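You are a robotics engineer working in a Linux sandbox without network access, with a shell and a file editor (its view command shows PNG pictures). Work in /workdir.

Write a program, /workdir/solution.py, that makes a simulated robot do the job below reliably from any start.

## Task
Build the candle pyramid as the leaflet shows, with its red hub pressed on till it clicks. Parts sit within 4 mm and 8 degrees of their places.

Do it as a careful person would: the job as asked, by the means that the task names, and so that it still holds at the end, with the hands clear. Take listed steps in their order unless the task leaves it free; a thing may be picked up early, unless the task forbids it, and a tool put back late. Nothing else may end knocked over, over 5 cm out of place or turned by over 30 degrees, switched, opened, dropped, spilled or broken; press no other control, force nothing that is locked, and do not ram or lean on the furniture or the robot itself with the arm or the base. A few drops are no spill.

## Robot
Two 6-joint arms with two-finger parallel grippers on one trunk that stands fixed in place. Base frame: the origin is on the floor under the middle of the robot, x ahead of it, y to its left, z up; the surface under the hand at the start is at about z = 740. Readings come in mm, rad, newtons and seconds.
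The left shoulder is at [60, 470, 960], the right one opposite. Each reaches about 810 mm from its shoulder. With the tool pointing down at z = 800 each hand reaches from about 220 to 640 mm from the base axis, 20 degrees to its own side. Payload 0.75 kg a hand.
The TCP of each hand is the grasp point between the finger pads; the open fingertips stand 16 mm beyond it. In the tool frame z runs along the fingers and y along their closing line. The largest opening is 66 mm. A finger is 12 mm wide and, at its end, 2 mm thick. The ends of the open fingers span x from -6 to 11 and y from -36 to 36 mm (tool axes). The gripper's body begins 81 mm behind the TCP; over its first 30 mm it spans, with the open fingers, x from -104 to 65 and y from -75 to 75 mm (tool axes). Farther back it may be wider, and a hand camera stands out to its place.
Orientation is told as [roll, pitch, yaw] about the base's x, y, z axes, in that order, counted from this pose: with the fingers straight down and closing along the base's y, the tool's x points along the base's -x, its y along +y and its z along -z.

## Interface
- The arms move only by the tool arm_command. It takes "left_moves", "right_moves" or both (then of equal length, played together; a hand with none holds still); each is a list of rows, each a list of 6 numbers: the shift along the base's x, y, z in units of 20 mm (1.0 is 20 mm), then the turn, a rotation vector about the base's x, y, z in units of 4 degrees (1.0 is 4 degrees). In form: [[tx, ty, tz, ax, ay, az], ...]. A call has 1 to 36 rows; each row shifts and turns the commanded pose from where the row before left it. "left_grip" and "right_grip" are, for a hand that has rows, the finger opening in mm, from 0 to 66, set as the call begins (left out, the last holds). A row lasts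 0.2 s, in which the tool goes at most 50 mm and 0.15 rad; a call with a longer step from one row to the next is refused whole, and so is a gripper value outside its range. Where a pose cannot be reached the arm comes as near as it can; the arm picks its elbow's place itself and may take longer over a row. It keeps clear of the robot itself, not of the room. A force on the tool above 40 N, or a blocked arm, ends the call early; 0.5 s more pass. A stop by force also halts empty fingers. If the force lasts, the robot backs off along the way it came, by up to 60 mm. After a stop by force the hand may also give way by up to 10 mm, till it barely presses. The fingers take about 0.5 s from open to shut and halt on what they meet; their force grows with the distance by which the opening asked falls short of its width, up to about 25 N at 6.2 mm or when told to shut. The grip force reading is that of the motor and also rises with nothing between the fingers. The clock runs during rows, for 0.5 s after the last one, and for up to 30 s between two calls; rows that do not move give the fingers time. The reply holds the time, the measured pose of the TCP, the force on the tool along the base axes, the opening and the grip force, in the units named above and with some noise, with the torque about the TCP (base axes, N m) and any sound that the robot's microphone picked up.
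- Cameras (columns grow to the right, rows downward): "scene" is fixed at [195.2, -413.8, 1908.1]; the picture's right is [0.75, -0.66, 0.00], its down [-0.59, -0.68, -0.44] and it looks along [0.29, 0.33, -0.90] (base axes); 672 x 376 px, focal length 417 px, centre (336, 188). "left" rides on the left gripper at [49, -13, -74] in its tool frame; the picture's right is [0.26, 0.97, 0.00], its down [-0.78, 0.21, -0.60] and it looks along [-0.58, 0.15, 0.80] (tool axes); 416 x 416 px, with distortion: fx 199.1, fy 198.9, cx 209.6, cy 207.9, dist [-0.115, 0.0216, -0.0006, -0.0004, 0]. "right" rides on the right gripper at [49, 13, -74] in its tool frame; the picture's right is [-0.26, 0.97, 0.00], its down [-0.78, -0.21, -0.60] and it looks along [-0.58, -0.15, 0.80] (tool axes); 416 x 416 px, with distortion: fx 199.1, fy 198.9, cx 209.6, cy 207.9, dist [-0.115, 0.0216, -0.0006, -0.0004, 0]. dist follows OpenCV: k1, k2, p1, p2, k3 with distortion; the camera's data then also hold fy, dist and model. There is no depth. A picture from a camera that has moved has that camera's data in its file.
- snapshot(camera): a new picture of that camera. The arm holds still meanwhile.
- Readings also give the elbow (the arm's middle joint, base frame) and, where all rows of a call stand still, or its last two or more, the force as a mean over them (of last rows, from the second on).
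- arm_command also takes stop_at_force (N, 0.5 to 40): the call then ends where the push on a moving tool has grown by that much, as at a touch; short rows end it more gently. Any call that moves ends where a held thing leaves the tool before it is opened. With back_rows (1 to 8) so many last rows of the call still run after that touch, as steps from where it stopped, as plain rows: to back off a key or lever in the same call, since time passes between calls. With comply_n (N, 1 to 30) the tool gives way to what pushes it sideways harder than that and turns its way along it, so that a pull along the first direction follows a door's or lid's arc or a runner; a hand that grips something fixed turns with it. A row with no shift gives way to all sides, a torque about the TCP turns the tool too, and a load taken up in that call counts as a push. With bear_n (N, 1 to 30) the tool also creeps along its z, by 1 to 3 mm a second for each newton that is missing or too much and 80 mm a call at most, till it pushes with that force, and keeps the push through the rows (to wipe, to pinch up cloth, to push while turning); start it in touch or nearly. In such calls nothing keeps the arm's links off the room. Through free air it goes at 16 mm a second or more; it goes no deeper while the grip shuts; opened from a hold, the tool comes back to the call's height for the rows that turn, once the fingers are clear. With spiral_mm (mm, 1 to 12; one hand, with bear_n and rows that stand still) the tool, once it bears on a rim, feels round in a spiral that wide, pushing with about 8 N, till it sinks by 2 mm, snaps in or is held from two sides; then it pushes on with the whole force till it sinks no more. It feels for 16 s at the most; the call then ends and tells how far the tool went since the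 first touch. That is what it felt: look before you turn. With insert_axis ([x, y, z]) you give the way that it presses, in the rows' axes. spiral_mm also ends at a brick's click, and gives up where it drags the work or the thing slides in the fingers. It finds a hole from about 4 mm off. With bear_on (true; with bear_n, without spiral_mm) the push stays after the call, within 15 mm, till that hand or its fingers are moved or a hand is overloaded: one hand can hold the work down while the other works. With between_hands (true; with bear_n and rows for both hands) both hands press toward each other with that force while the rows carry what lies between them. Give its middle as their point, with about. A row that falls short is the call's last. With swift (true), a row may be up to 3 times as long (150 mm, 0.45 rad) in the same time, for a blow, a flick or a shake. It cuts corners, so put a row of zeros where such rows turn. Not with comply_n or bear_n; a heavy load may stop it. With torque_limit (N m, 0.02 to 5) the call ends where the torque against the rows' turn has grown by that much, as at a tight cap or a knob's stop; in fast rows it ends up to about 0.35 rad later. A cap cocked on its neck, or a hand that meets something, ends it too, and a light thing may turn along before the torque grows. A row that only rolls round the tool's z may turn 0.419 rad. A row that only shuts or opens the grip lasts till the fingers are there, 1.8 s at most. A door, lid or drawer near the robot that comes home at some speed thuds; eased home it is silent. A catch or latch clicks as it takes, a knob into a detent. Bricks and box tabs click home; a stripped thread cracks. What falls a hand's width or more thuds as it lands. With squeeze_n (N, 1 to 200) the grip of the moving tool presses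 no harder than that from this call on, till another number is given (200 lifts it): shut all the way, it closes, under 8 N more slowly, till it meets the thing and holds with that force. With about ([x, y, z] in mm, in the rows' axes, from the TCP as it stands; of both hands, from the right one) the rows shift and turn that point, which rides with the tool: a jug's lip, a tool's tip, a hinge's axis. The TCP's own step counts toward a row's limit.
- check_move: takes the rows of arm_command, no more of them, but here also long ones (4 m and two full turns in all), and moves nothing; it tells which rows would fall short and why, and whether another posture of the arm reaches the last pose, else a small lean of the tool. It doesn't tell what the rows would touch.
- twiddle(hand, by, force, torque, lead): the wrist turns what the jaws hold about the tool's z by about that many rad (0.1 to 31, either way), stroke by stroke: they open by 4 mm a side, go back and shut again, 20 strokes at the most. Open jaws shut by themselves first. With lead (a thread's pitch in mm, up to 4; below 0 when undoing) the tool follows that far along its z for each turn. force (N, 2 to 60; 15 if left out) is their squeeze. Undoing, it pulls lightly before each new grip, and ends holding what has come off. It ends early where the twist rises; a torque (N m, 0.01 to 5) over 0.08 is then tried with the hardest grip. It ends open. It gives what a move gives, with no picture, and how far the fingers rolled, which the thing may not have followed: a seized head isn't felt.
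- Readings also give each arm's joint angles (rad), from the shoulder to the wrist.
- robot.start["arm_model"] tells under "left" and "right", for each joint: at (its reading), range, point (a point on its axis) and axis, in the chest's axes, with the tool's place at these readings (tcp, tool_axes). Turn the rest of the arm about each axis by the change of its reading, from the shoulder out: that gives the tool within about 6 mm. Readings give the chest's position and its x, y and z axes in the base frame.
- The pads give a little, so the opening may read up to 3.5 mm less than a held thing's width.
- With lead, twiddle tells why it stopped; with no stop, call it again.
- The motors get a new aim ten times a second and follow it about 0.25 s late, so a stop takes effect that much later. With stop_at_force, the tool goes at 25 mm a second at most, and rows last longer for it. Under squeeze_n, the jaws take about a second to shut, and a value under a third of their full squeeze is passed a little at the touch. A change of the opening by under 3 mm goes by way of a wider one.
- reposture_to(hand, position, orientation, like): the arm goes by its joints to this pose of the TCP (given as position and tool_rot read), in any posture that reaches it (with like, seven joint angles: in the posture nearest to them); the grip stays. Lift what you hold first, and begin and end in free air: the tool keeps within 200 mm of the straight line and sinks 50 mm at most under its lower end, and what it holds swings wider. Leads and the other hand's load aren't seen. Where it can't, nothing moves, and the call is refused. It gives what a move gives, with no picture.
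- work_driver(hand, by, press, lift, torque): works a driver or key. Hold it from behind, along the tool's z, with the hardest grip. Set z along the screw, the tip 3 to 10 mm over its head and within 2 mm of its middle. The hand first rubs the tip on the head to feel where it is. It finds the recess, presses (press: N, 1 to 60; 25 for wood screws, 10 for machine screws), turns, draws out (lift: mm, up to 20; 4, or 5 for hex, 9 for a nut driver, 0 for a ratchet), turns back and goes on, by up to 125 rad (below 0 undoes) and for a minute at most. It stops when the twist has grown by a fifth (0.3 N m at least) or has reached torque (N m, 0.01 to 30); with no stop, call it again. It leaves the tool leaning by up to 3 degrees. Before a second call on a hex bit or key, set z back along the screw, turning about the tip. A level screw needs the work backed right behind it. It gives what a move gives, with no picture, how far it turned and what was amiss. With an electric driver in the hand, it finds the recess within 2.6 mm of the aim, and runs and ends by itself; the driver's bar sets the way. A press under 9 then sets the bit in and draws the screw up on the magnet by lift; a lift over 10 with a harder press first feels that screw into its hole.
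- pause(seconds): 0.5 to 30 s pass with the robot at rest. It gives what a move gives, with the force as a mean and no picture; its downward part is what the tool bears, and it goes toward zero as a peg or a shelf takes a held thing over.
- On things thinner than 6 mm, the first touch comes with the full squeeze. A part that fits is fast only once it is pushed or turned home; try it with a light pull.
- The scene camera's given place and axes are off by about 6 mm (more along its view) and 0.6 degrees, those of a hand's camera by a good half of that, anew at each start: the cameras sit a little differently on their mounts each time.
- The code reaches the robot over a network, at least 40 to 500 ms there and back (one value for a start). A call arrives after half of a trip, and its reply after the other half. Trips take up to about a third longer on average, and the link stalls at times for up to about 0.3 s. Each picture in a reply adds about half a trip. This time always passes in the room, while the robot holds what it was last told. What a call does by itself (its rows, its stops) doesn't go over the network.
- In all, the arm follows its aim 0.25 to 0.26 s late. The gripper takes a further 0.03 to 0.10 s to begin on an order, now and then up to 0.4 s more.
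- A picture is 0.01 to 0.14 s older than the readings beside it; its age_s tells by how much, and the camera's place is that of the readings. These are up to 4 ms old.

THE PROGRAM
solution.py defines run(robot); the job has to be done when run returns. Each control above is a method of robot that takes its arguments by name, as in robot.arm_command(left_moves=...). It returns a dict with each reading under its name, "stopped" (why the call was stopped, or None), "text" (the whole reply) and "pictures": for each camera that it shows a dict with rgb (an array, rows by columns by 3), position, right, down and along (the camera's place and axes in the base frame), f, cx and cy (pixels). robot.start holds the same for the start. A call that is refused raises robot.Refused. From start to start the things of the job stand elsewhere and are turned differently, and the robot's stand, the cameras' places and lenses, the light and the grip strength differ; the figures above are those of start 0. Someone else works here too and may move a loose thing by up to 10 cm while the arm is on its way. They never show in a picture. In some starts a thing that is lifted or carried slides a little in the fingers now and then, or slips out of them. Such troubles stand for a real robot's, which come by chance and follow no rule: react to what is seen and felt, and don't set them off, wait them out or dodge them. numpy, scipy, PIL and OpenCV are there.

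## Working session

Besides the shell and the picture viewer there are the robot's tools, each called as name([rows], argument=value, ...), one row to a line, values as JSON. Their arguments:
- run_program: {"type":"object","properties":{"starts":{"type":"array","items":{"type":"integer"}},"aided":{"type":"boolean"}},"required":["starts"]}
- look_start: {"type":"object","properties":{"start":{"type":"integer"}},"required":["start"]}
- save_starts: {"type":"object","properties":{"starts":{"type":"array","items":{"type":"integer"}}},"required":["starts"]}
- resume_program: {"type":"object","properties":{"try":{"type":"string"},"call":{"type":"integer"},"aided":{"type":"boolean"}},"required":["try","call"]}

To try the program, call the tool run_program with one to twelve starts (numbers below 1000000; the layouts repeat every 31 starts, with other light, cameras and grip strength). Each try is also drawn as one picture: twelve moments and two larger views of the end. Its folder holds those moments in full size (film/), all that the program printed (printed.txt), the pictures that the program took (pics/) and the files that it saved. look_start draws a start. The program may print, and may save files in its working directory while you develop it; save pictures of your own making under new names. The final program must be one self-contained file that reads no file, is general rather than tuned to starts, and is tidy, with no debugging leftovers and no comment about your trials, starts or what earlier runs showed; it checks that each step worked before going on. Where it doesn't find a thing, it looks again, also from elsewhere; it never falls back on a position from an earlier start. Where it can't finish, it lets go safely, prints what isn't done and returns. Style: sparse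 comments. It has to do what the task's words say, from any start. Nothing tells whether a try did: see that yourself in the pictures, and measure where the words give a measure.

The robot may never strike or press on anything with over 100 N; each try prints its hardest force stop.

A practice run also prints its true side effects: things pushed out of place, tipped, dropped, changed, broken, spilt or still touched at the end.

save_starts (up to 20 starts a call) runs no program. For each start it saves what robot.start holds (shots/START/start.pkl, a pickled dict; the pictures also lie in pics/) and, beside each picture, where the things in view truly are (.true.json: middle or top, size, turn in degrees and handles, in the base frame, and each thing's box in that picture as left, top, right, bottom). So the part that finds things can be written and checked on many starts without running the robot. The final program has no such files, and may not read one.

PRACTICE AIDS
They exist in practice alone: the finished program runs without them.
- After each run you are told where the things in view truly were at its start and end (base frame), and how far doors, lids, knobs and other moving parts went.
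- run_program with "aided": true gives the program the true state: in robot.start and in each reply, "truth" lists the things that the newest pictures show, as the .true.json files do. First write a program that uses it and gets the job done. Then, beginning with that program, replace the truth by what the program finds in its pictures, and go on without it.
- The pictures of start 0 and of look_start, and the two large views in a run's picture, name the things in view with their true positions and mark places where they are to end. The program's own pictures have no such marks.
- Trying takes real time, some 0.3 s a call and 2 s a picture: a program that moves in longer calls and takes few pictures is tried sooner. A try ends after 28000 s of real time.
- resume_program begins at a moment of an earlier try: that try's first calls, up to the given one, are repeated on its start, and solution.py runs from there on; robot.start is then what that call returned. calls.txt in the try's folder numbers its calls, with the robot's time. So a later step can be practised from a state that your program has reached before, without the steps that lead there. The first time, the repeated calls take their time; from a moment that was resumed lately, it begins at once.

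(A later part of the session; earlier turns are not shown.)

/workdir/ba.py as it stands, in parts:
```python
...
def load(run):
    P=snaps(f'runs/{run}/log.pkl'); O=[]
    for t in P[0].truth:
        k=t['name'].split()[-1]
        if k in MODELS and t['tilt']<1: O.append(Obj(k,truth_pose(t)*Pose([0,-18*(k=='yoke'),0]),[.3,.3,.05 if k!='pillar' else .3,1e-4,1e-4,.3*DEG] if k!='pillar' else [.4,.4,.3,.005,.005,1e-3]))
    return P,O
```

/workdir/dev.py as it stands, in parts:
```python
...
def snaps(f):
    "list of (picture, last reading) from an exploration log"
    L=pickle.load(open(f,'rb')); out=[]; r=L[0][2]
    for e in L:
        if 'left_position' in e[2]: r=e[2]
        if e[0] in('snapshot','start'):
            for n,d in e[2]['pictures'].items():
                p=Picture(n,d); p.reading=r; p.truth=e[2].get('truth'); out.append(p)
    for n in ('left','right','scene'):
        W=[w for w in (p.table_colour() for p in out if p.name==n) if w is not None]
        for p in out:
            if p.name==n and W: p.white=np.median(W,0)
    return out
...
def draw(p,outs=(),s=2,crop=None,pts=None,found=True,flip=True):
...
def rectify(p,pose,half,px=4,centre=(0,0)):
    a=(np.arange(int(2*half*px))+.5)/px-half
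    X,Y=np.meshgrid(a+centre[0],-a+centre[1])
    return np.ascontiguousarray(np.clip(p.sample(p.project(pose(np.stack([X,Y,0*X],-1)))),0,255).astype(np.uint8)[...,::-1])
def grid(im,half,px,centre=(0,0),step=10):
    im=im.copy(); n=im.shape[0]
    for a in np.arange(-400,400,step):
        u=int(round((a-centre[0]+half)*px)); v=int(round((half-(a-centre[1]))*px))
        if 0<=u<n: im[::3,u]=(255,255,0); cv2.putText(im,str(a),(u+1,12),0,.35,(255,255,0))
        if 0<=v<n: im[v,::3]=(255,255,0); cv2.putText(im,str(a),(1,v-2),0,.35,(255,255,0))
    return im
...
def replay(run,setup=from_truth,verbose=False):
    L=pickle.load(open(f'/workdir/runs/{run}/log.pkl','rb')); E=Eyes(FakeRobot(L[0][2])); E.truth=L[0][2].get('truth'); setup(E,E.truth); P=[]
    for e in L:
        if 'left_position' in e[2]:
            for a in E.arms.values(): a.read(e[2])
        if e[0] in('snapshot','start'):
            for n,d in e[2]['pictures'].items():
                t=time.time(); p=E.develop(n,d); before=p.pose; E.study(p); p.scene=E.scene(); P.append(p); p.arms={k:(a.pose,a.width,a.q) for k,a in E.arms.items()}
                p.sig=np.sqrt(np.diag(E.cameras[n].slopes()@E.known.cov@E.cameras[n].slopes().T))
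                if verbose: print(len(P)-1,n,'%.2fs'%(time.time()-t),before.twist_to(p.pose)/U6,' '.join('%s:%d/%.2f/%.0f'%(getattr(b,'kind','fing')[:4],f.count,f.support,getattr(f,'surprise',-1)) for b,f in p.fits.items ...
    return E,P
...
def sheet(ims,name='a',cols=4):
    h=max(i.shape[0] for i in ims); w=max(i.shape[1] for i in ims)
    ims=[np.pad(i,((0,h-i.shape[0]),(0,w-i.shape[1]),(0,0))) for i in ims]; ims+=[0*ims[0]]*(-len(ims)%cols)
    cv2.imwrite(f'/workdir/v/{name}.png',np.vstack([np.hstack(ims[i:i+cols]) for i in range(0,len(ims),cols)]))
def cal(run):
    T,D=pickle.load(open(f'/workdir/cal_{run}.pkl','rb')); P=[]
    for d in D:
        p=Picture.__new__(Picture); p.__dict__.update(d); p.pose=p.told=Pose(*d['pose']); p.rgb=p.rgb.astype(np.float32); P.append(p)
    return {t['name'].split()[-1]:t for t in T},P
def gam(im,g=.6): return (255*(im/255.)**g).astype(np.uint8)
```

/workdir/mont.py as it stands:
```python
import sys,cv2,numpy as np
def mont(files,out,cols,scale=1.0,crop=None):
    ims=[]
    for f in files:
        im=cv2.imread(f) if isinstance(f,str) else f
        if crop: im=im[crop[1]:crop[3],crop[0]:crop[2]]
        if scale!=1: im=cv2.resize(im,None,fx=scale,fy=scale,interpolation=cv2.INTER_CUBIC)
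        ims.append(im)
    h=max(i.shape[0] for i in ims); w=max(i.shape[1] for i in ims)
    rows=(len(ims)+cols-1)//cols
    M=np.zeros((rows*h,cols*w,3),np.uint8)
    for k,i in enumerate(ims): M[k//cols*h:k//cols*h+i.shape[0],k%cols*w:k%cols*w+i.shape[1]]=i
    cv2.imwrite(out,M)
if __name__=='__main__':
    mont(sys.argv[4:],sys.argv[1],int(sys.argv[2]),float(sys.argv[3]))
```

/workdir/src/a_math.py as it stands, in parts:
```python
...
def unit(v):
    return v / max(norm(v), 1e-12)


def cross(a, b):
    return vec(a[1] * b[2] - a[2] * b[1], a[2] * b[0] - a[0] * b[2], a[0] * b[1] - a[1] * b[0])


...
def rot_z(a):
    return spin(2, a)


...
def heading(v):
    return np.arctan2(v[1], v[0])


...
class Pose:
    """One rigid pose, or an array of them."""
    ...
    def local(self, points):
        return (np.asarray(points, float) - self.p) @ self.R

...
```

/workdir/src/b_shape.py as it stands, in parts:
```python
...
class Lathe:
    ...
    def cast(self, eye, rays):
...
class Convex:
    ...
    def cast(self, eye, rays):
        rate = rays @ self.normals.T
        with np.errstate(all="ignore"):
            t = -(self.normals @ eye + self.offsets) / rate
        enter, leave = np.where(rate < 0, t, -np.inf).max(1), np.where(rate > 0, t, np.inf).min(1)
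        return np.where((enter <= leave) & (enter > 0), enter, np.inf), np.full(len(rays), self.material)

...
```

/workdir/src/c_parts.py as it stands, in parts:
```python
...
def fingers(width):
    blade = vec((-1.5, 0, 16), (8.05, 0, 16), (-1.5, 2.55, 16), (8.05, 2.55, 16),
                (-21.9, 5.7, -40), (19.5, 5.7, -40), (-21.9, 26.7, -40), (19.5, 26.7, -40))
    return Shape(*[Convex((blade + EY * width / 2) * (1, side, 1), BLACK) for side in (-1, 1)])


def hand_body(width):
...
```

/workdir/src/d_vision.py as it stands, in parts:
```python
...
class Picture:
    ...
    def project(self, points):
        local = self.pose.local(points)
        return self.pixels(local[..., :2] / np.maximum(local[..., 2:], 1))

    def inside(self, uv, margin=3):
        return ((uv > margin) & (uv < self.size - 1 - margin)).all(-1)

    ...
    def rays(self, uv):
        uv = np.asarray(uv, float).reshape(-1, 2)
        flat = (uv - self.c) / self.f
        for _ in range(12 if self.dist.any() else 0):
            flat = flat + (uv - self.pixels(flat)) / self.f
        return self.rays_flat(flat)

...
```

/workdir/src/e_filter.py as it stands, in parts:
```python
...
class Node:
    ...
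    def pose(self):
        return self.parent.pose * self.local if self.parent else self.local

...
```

```bash
cd /workdir; for s in 7 5; do cut -c1-150 runs/011_start$s/out.txt; done; cat > t13.py <<'E'
from dev import *
for s in (7,5):
    L=pickle.load(open(f'runs/011_start{s}/log.pkl','rb')); ims=[]
    for i,e in enumerate(L):
        if e[2].get('stopped'): print(s,i,e[2]['stopped'],e[2]['time'])
        if 'heard' in e[2]['text']: print(s,i,[l for l in e[2]['text'].split('\n') if 'heard' in l])
        t=e[2].get('tag')
        if t and t.split()[-1] in('at','held','lifted','own','shown'):
            for n,d in e[2]['pictures'].items():
                im=cv2.resize(cv2.rotate(d['rgb'][...,::-1].copy(),cv2.ROTATE_180),None,fx=.55,fy=.55,interpolation=cv2.INTER_AREA); cv2.putText(im,f'{i} {t}',(3,12),0,.45,(0,255,0)); ims.append(im)
    sheet(ims,f's{s}',8)
E
python t13.py
```

```text
hub [ 373.52 -517.45  740.  ]
0 out of reach
1 out of reach
vane width 7.8 33.0 [ 6.31 -1.58 10.6  -0.76 -1.07  0.28]
7.8 [ 0.3 -0.2 -7.7]
back [ 5.96 -2.16 15.45 -0.85 -1.79  0.12]
hub width 0.0 25.6 [ 0.04 -0.78 17.25  0.23 -0.7  -0.13]
0.0 [ 0.7  0.1 -5.2]
back [ 0.89 -1.95  2.13 -0.21 -0.27 -0.39]
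turntable width 12.7 33.5 [ 0.69 -2.86 -0.2  -0.66  0.11  0.39]
12.7 [ 2.4  0.4 -6.2]
back [ 1.65  0.69  0.28 -0.05 -0.39  0.11]
5 out of reach
hub [ 418.24 -623.41  740.  ]
0 out of reach
1 out of reach
vane width 8.1 22.0 [ 5.69 -0.29 12.44 -0.76 -1.16  0.27]
8.0 [-1.5 -0.3 -6.1]
back [ 4.69 -0.19  8.18 -0.69 -0.8   0.39]
hub width 47.0 22.2 [ 5.61 -3.28 19.3  -0.35 -1.75 -0.29]
47.0 [ 2.5 -1.9 -3.9]
no view
back [-0.15 -0.36  0.06 -0.16 -0.46 -0.19]
turntable width 12.7 22.1 [-0.08 -2.29 -1.17 -0.26 -0.23 -0.2 ]
12.7 [ 2.   0.7 -5.9]
back [-0.29  0.46 -0.33  0.87 -0.09 -0.33]
5 out of reach
7 47 ['heard: thud']
7 65 stopped in row 6 (right hand): the force on the tool passed its limit at 47 N (the readings are from after the stop); the commanded pose is now the measured one 165.2
5 65 stopped in row 6 (right hand): the force on the tool passed its limit at 41 N (the readings are from after the stop); the commanded pose is now the measured one 136.9
```

View /workdir/v/s7.png

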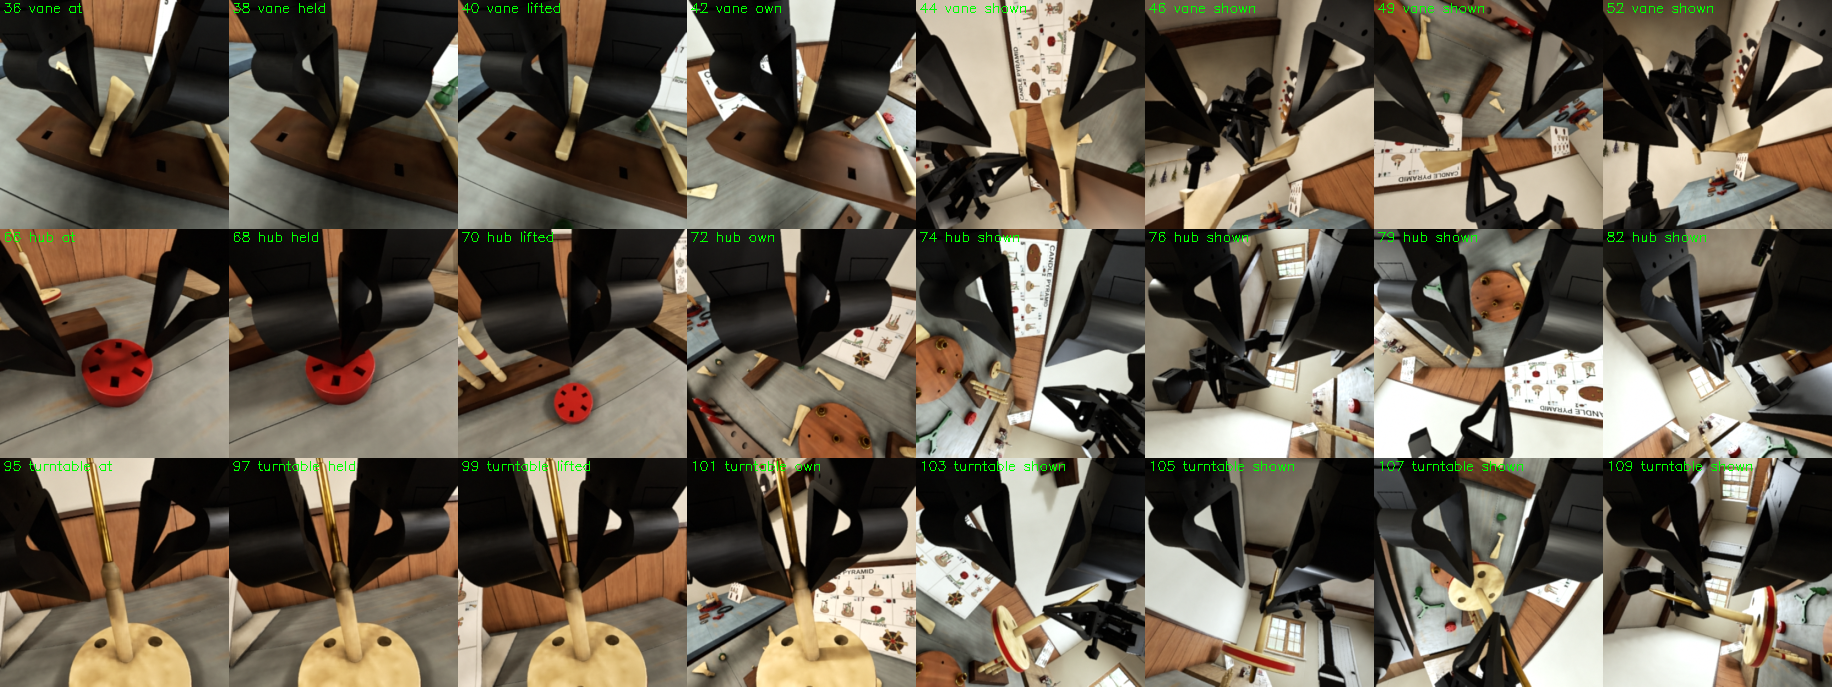

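View /workdir/v/s5.png

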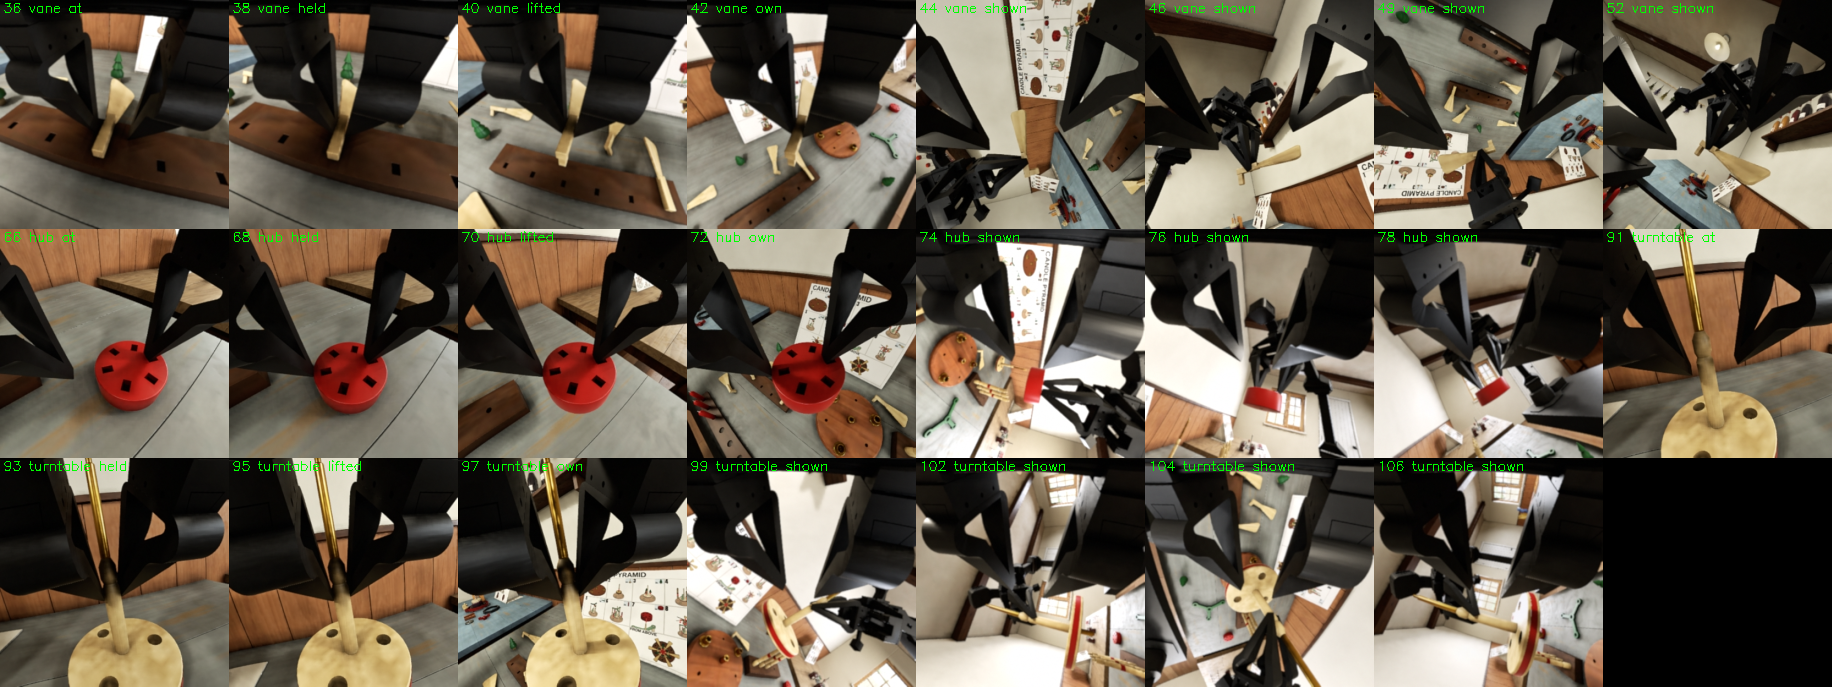

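```bash
cd /workdir; cat > mkcal.py <<'E'
from dev import *
for run in sys.argv[1:]:
    E,P=replay(run); L=pickle.load(open(f'runs/{run}/log.pkl','rb'))
    I=[(i,e[2].get('tag'),e[2].get('truth')) for i,e in enumerate(L) if e[0] in('start','snapshot') for n in e[2]['pictures']]
    for p,(i,t,tr) in zip(P,I): p.rgb=p.rgb.astype(np.uint8); p.__dict__.pop('codes',None); p.fits={}; p.scene=None; p.i=i; p.tag=t; p.truth=tr
    pickle.dump((E.truth,[dict(p.__dict__,pose=(p.pose.p,p.pose.R),told=None,arms={k:(a[0].p,a[0].R,a[1],a[2]) for k,a in p.arms.items()}) for p in P]),open(f'cal_{run}.pkl','wb'))
E
python mkcal.py 011_start5 011_start7; cat > t14.py <<'E'
from dev import *
T,P=cal('011_start5'); Q={p.i:p for p in P}
def tool(p,h): a=p.arms[h]; return Pose(a[0],a[1])
ims=[]
for i in (44,46,49,52,42,36):
    p=Q[i]; t=tool(p,'left'); uv=p.project(t([-30,0,10])); print(i,t.local(p.pose.p)); ims.append(gam(draw(p,s=3,crop=(*uv,100)),.8))
sheet(ims,cols=3)
E
python t14.py
```

```text
44 [ -60.06 -196.16   20.3 ]
46 [ -95.21 -166.79   75.01]
49 [  25.04 -191.39 -111.57]
52 [-121.8  -115.5    51.46]
42 [ 51.03 -14.44 -78.07]
36 [ 51.03 -14.44 -78.07]
```

View /workdir/v/a.png

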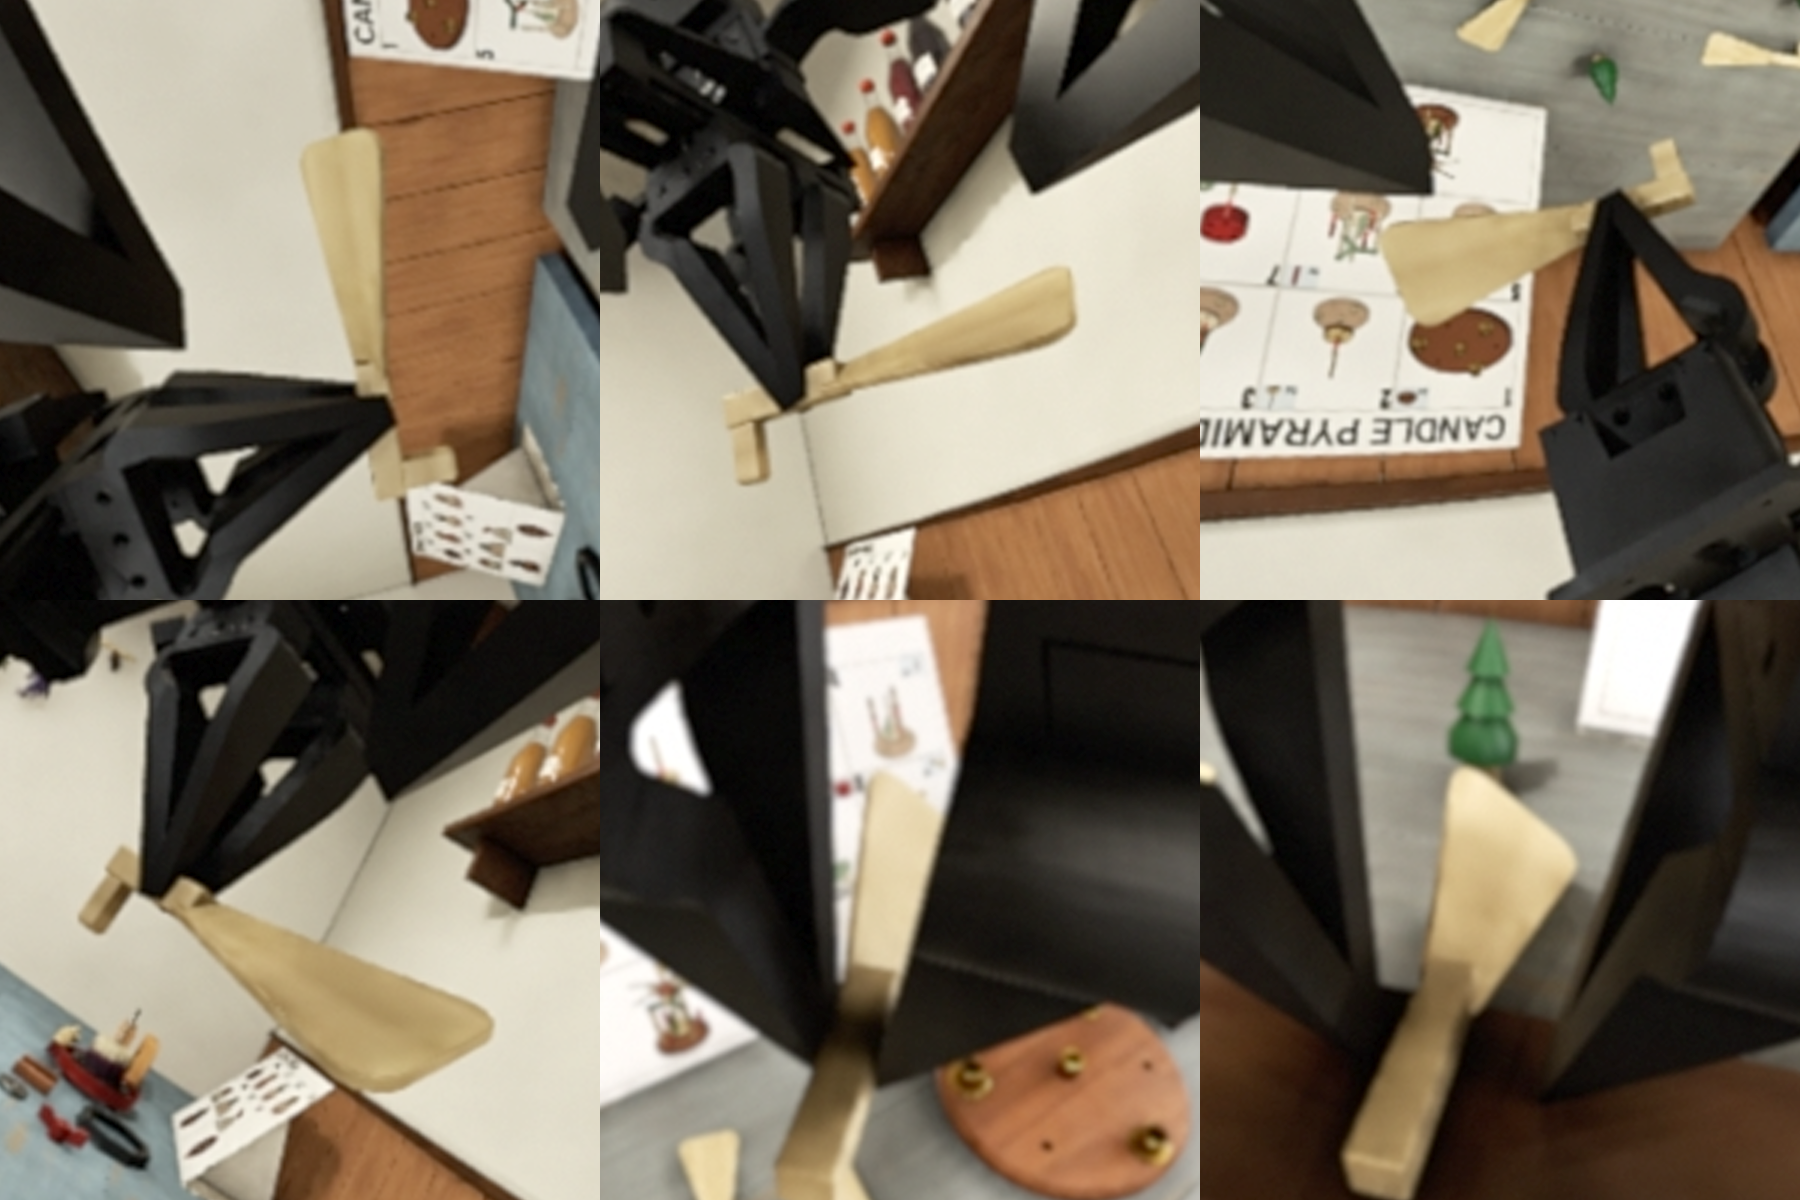

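```bash
cd /workdir; cat > t14.py <<'E'
from dev import *
T,P=cal('011_start5'); Q={p.i:p for p in P}
T7,P7=cal('011_start7'); Q7={p.i:p for p in P7}
def tool(p,h): a=p.arms[h]; return Pose(a[0],a[1])
def side(p,pose,half,px,c,step=10):
    d=p.pose.p-pose.p; z=pose.R[:,2]; n=unit(d-z*(d@z)); pl=Pose(pose.p,np.array([cross(z,n),z,n]).T)
    return grid(gam(rectify(p,pl,half,px,c),.8),half,px,c,step)
ims=[]
# vane: frame as at the pick
g=tool(Q[38],'left'); V=g.inv()*Pose([g.p[0],g.p[1],760])
for i in (44,49):
    p=Q[i]; ims.append(grid(gam(rectify(p,tool(p,'left')*V*Pose([0,-4,0],np.array([EX,EZ,-EY]).T),65,5,(35,0)),.8),65,5,(35,0)))
g=tool(Q[93],'right'); V=g.inv()*Pose([g.p[0],g.p[1],740]); print(g.p)
for i in (99,102,106): ims.append(side(Q[i],tool(Q[i],'right')*V,108,3,(0,104)))
g=tool(Q7[97],'right'); V=g.inv()*Pose([g.p[0],g.p[1],740]); print(g.p)
for i in (105,): ims.append(side(Q7[i],tool(Q7[i],'right')*V,108,3,(0,104)))
sheet(ims,cols=3)
E
python t14.py
```

```text
[ 704.   -448.99  851.96]
[ 640.74 -428.83  850.47]
```

View /workdir/v/a.png

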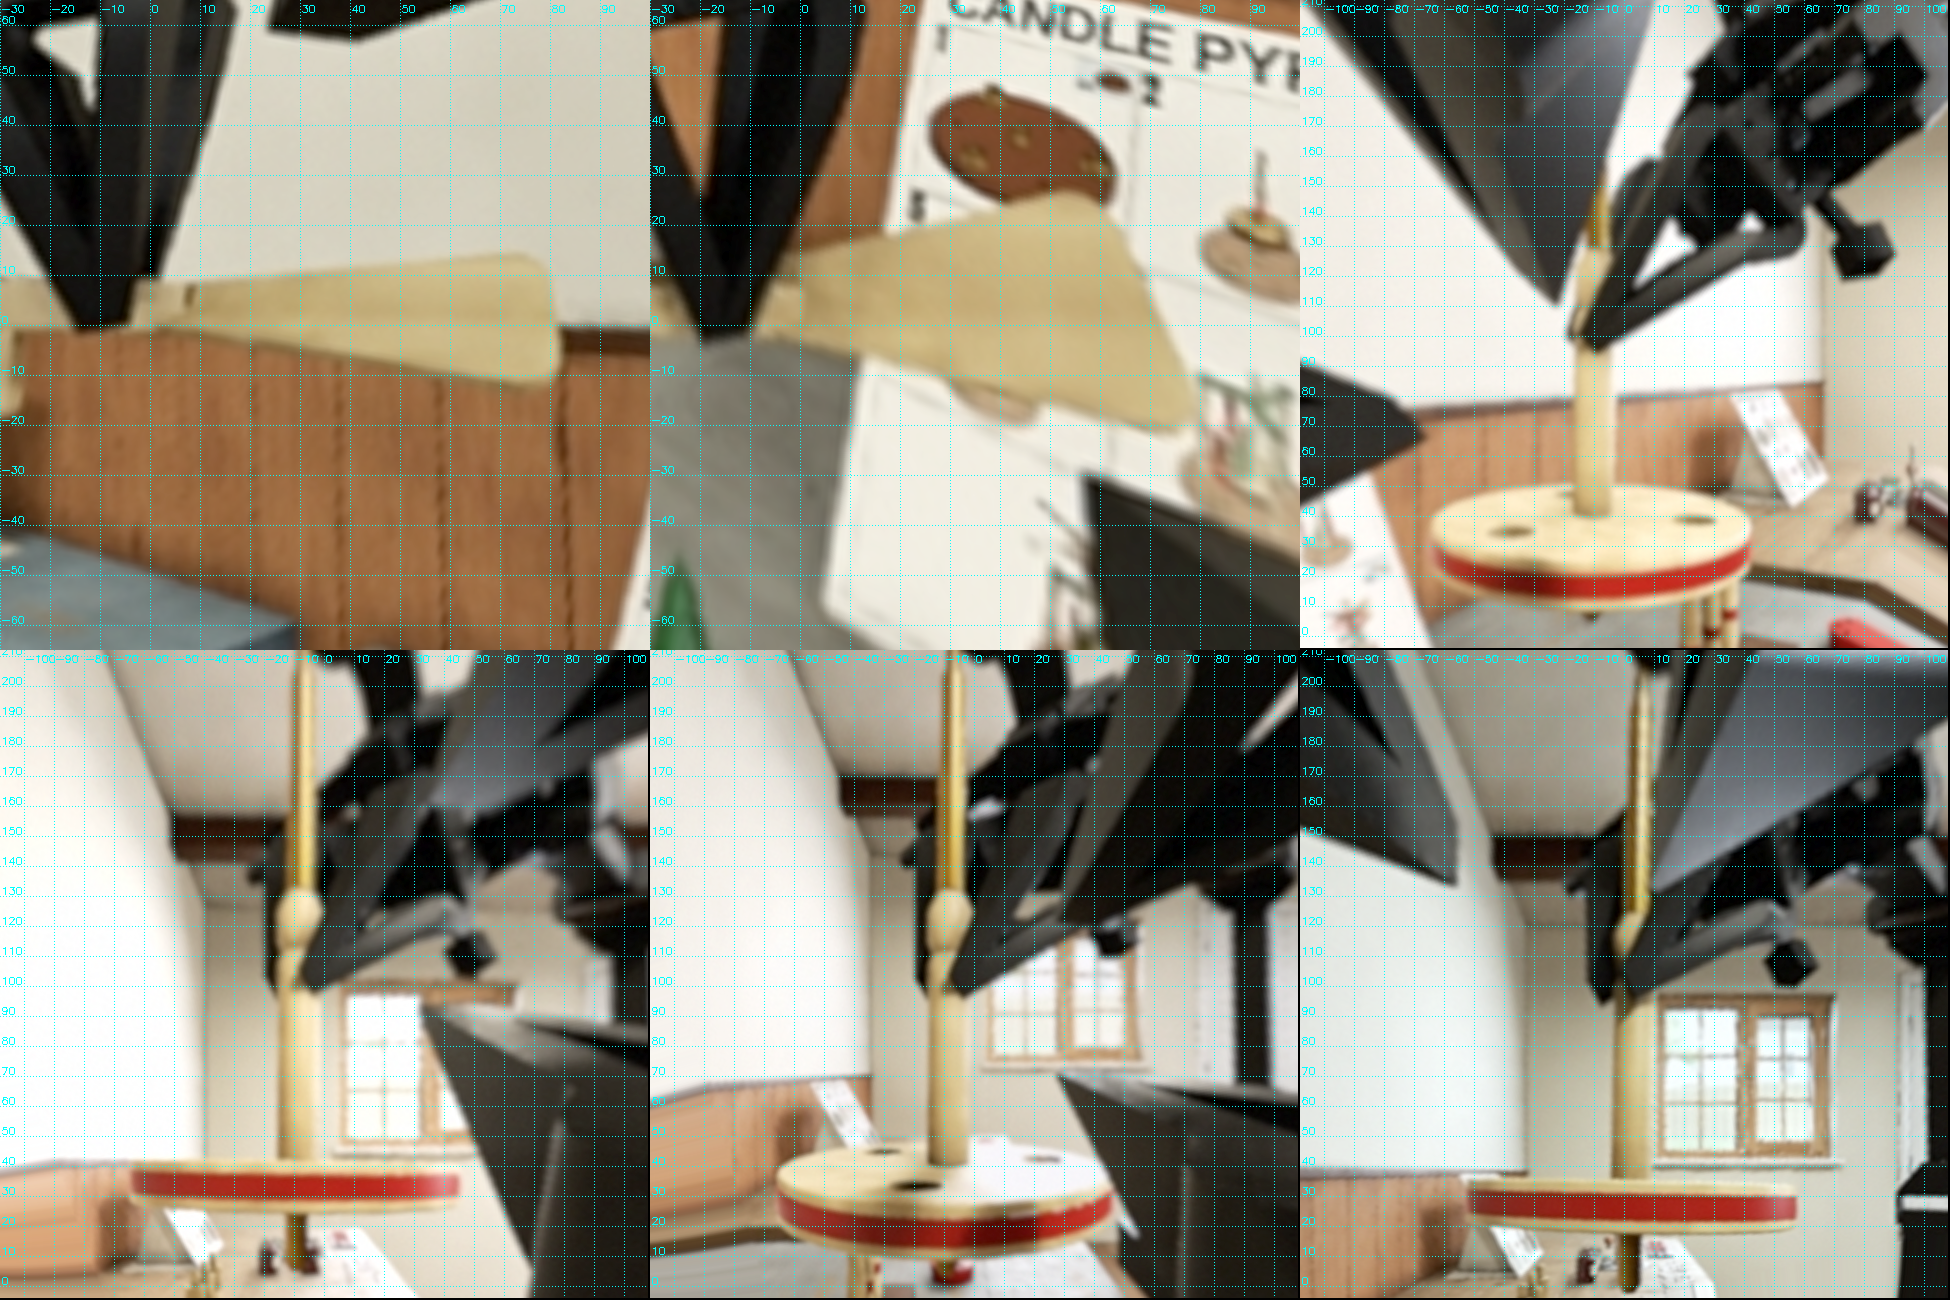

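```bash
cd /workdir; cat >> dev.py <<'E'
def tool_of(p,h): a=p.arms[h]; return Pose(a[0],a[1])
def side(p,pose,half,px,c,step=10):
    d=p.pose.p-pose.p; z=pose.R[:,2]; n=unit(d-z*(d@z)); pl=Pose(pose.p,np.array([cross(z,n),z,n]).T)
    return grid(gam(rectify(p,pl,half,px,c),.8),half,px,c,step)
def top(p,pose,half,px,c=(0,0),step=10): return grid(gam(rectify(p,pose,half,px,c),.7),half,px,c,step)
E
cat > t14.py <<'E'
from dev import *
T,P=cal('011_start5'); Q={p.i:p for p in P}
T7,P7=cal('011_start7'); Q7={p.i:p for p in P7}
ims=[]
g=tool_of(Q[68],'right'); V=g.inv()*Pose([g.p[0],g.p[1],740]); print(g.p)
for i in (74,76): ims.append(side(Q[i],tool_of(Q[i],'right')*V,45,5,(0,10)))
ims.append(top(Q[68],Pose([g.p[0],g.p[1],768]),45,5))
ims.append(top(Q7[68],Pose([375,-520,768]),45,5))
ims.append(side(Q[36],Pose([582,190,740]),45,5,(0,30)))
g=tool_of(Q[38],'left'); V=g.inv()*Pose([g.p[0],g.p[1],760])
for i in (44,46): p=Q[i]; ims.append(top(p,tool_of(p,'left')*V*Pose([0,-4,0],np.array([EX,EZ,-EY]).T),22.5,10,(-25,-5),5))
ims.append(top(Q7[97],Pose([640,-427,774]),56,4))
sheet(ims,cols=4)
E
python t14.py
```

```text
[ 427.65 -628.09  787.71]
```

View /workdir/v/a.png

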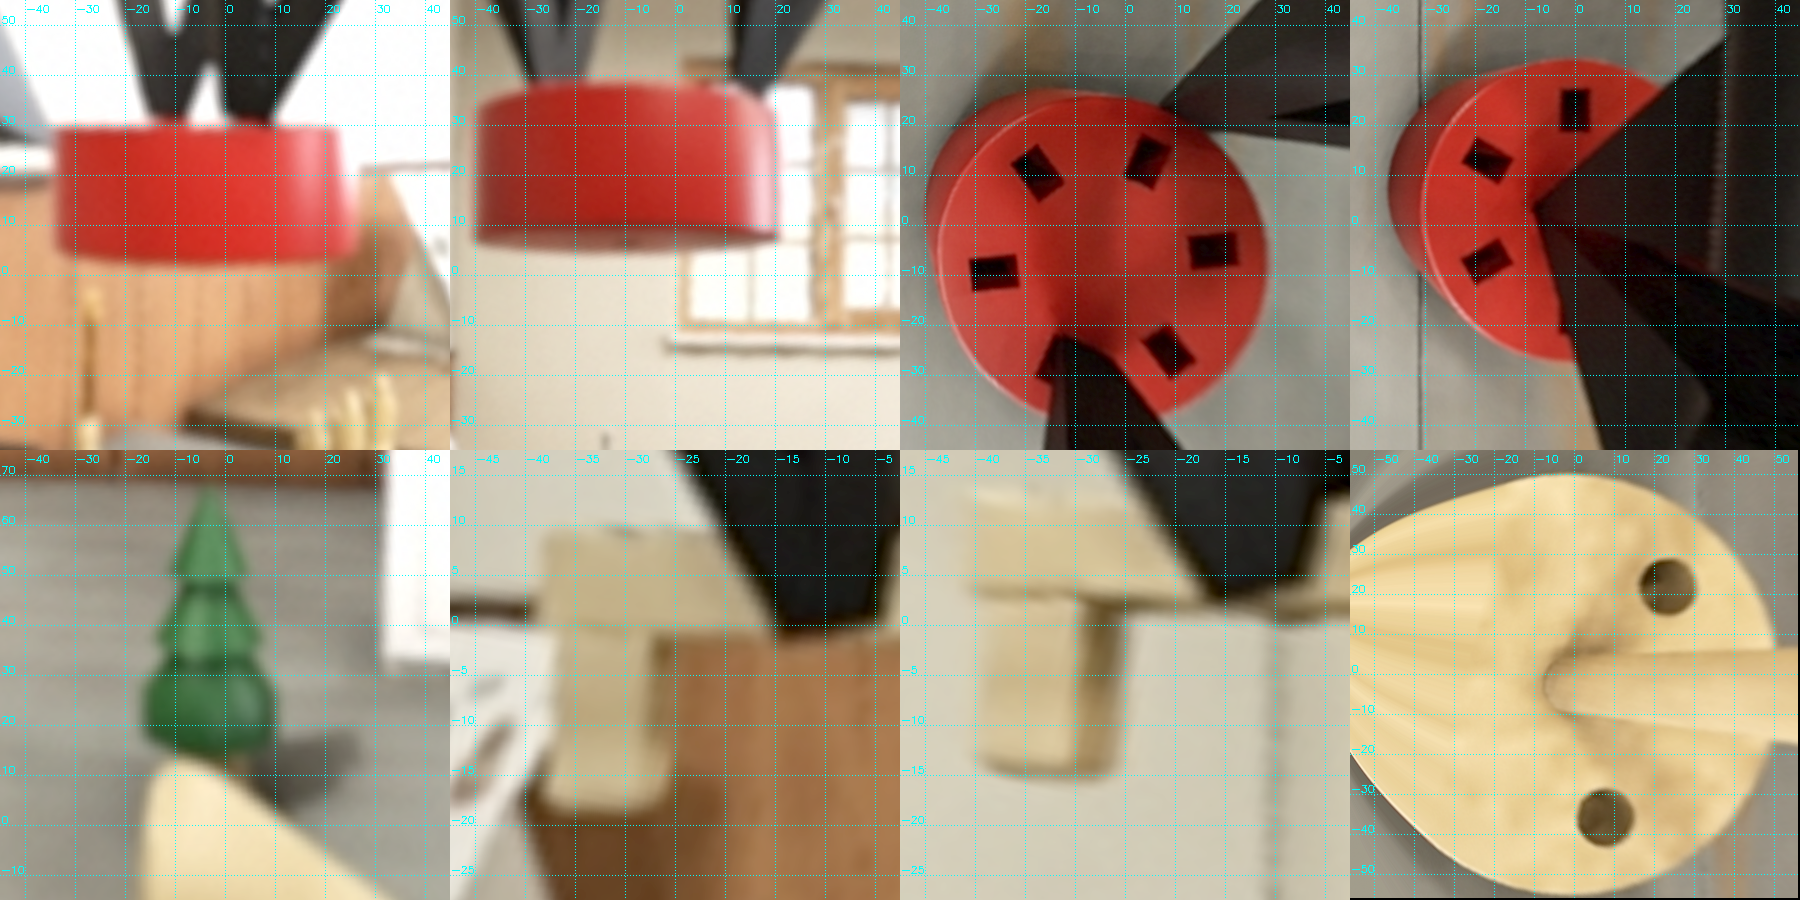

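```bash
cd /workdir; cat > t14.py <<'E'
from dev import *
ims=[]
C={r:cal(r) for r in ('007_start52','007_start40','011_start7','007_start3')}
def truth_all(run): return pickle.load(open(f'runs/{run}/log.pkl','rb'))[0][2]['truth']
def best(run,m,n=1,minel=30,maxel=90,mx=None):
    out=[]
    for p in C[run][1]:
        if p.name=='scene' or (mx and p.i>mx): continue
        d=p.pose.p-m; el=np.degrees(np.arcsin(d[2]/norm(d))); uv=p.project(m); a=p.arms[p.name]; t=tool_of(p,p.name)
        pts=m+np.array([[0,0,0],[0,120,0],[0,-120,0],[0,60,0],[0,-60,0]]); u=p.project(pts)
        if p.pose.local(m)[2]>0 and minel<el<maxel:
            vis=(p.inside(u,5)&(cast([(fingers(a[2]),t),(hand_body(a[2]),t)],p.pose.p,p.rays(u))[1]<0)).sum()
            out.append((norm(d)+100*(5-vis),p))
    return [o[1] for o in sorted(out,key=lambda o:o[0])[:n]]
for kind,run,z in (('pillar','007_start52',766),('pillar','007_start3',766),('candle','007_start52',756),('candle','007_start40',756),('vane','007_start52',760),('vane','007_start40',760)):
    S=[t for t in truth_all(run) if t['name'].endswith(kind) and t['tilt']<5]; c=np.array([t['centre'] for t in S]); print(kind,c.tolist())
    d=unit(c[c[:,1].argmin()]-c[c[:,1].argmax()]) if len(c)>1 else -EY; o=c[c[:,1].argmax()].copy(); o[2]=z
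    if kind=='vane': d=-EY; o[0]-=50
    F=Pose(o,rot_z(heading(d))); p=best(run,F([90,0,0]))[0]; print(F.local(p.pose.p))
    ims.append(top(p,F,200,2.3,(90,0),20)[330:590])
sheet(ims,cols=2)
E
python t14.py
```

```text
pillar [[595.0, -212.0, 841.0], [590.0, -257.0, 841.0], [586.0, -302.0, 841.0]]
[-251.72 -307.65  265.48]
pillar [[434.0, -175.0, 841.0], [433.0, -220.0, 841.0], [432.0, -265.0, 841.0]]
[-111.2  -166.72  324.02]
candle [[222.0, 369.0, 782.0], [230.0, 325.0, 782.0], [238.0, 280.0, 782.0]]
[ 258.74 -129.47  281.19]
candle [[220.0, 397.0, 782.0], [225.0, 352.0, 782.0], [230.0, 307.0, 782.0]]
[109.88   5.37 233.38]
vane [[458.0, 365.0, 765.0], [458.0, 315.0, 765.0], [458.0, 215.0, 765.0]]
[ 41.91   0.97 210.27]
vane [[458.0, 315.0, 765.0]]
[  72.9  -121.57  269.63]/workdir/src/d_vision.py:45: RuntimeWarning: overflow encountered in multiply
  gain = 1 + r2 * (k1 + r2 * (k2 + r2 * k3))
/workdir/src/d_vision.py:45: RuntimeWarning: invalid value encountered in multiply
  gain = 1 + r2 * (k1 + r2 * (k2 + r2 * k3))
/workdir/src/d_vision.py:46: RuntimeWarning: overflow encountered in multiply
  return np.stack([x * gain + 2 * p1 * x * y + p2 * (r2 + 2 * x * x),
/workdir/src/d_vision.py:46: RuntimeWarning: invalid value encountered in add
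  return np.stack([x * gain + 2 * p1 * x * y + p2 * (r2 + 2 * x * x),
/workdir/src/d_vision.py:47: RuntimeWarning: overflow encountered in multiply
  y * gain + 2 * p2 * x * y + p1 * (r2 + 2 * y * y)], -1) * self.f + self.c
/workdir/src/d_vision.py:47: RuntimeWarning: overflow encountered in add
  y * gain + 2 * p2 * x * y + p1 * (r2 + 2 * y * y)], -1) * self.f + self.c
/workdir/src/d_vision.py:47: RuntimeWarning: invalid value encountered in add
  y * gain + 2 * p2 * x * y + p1 * (r2 + 2 * y * y)], -1) * self.f + self.c
/workdir/src/d_vision.py:44: RuntimeWarning: overflow encountered in multiply
  r2 = x * x + y * y
```

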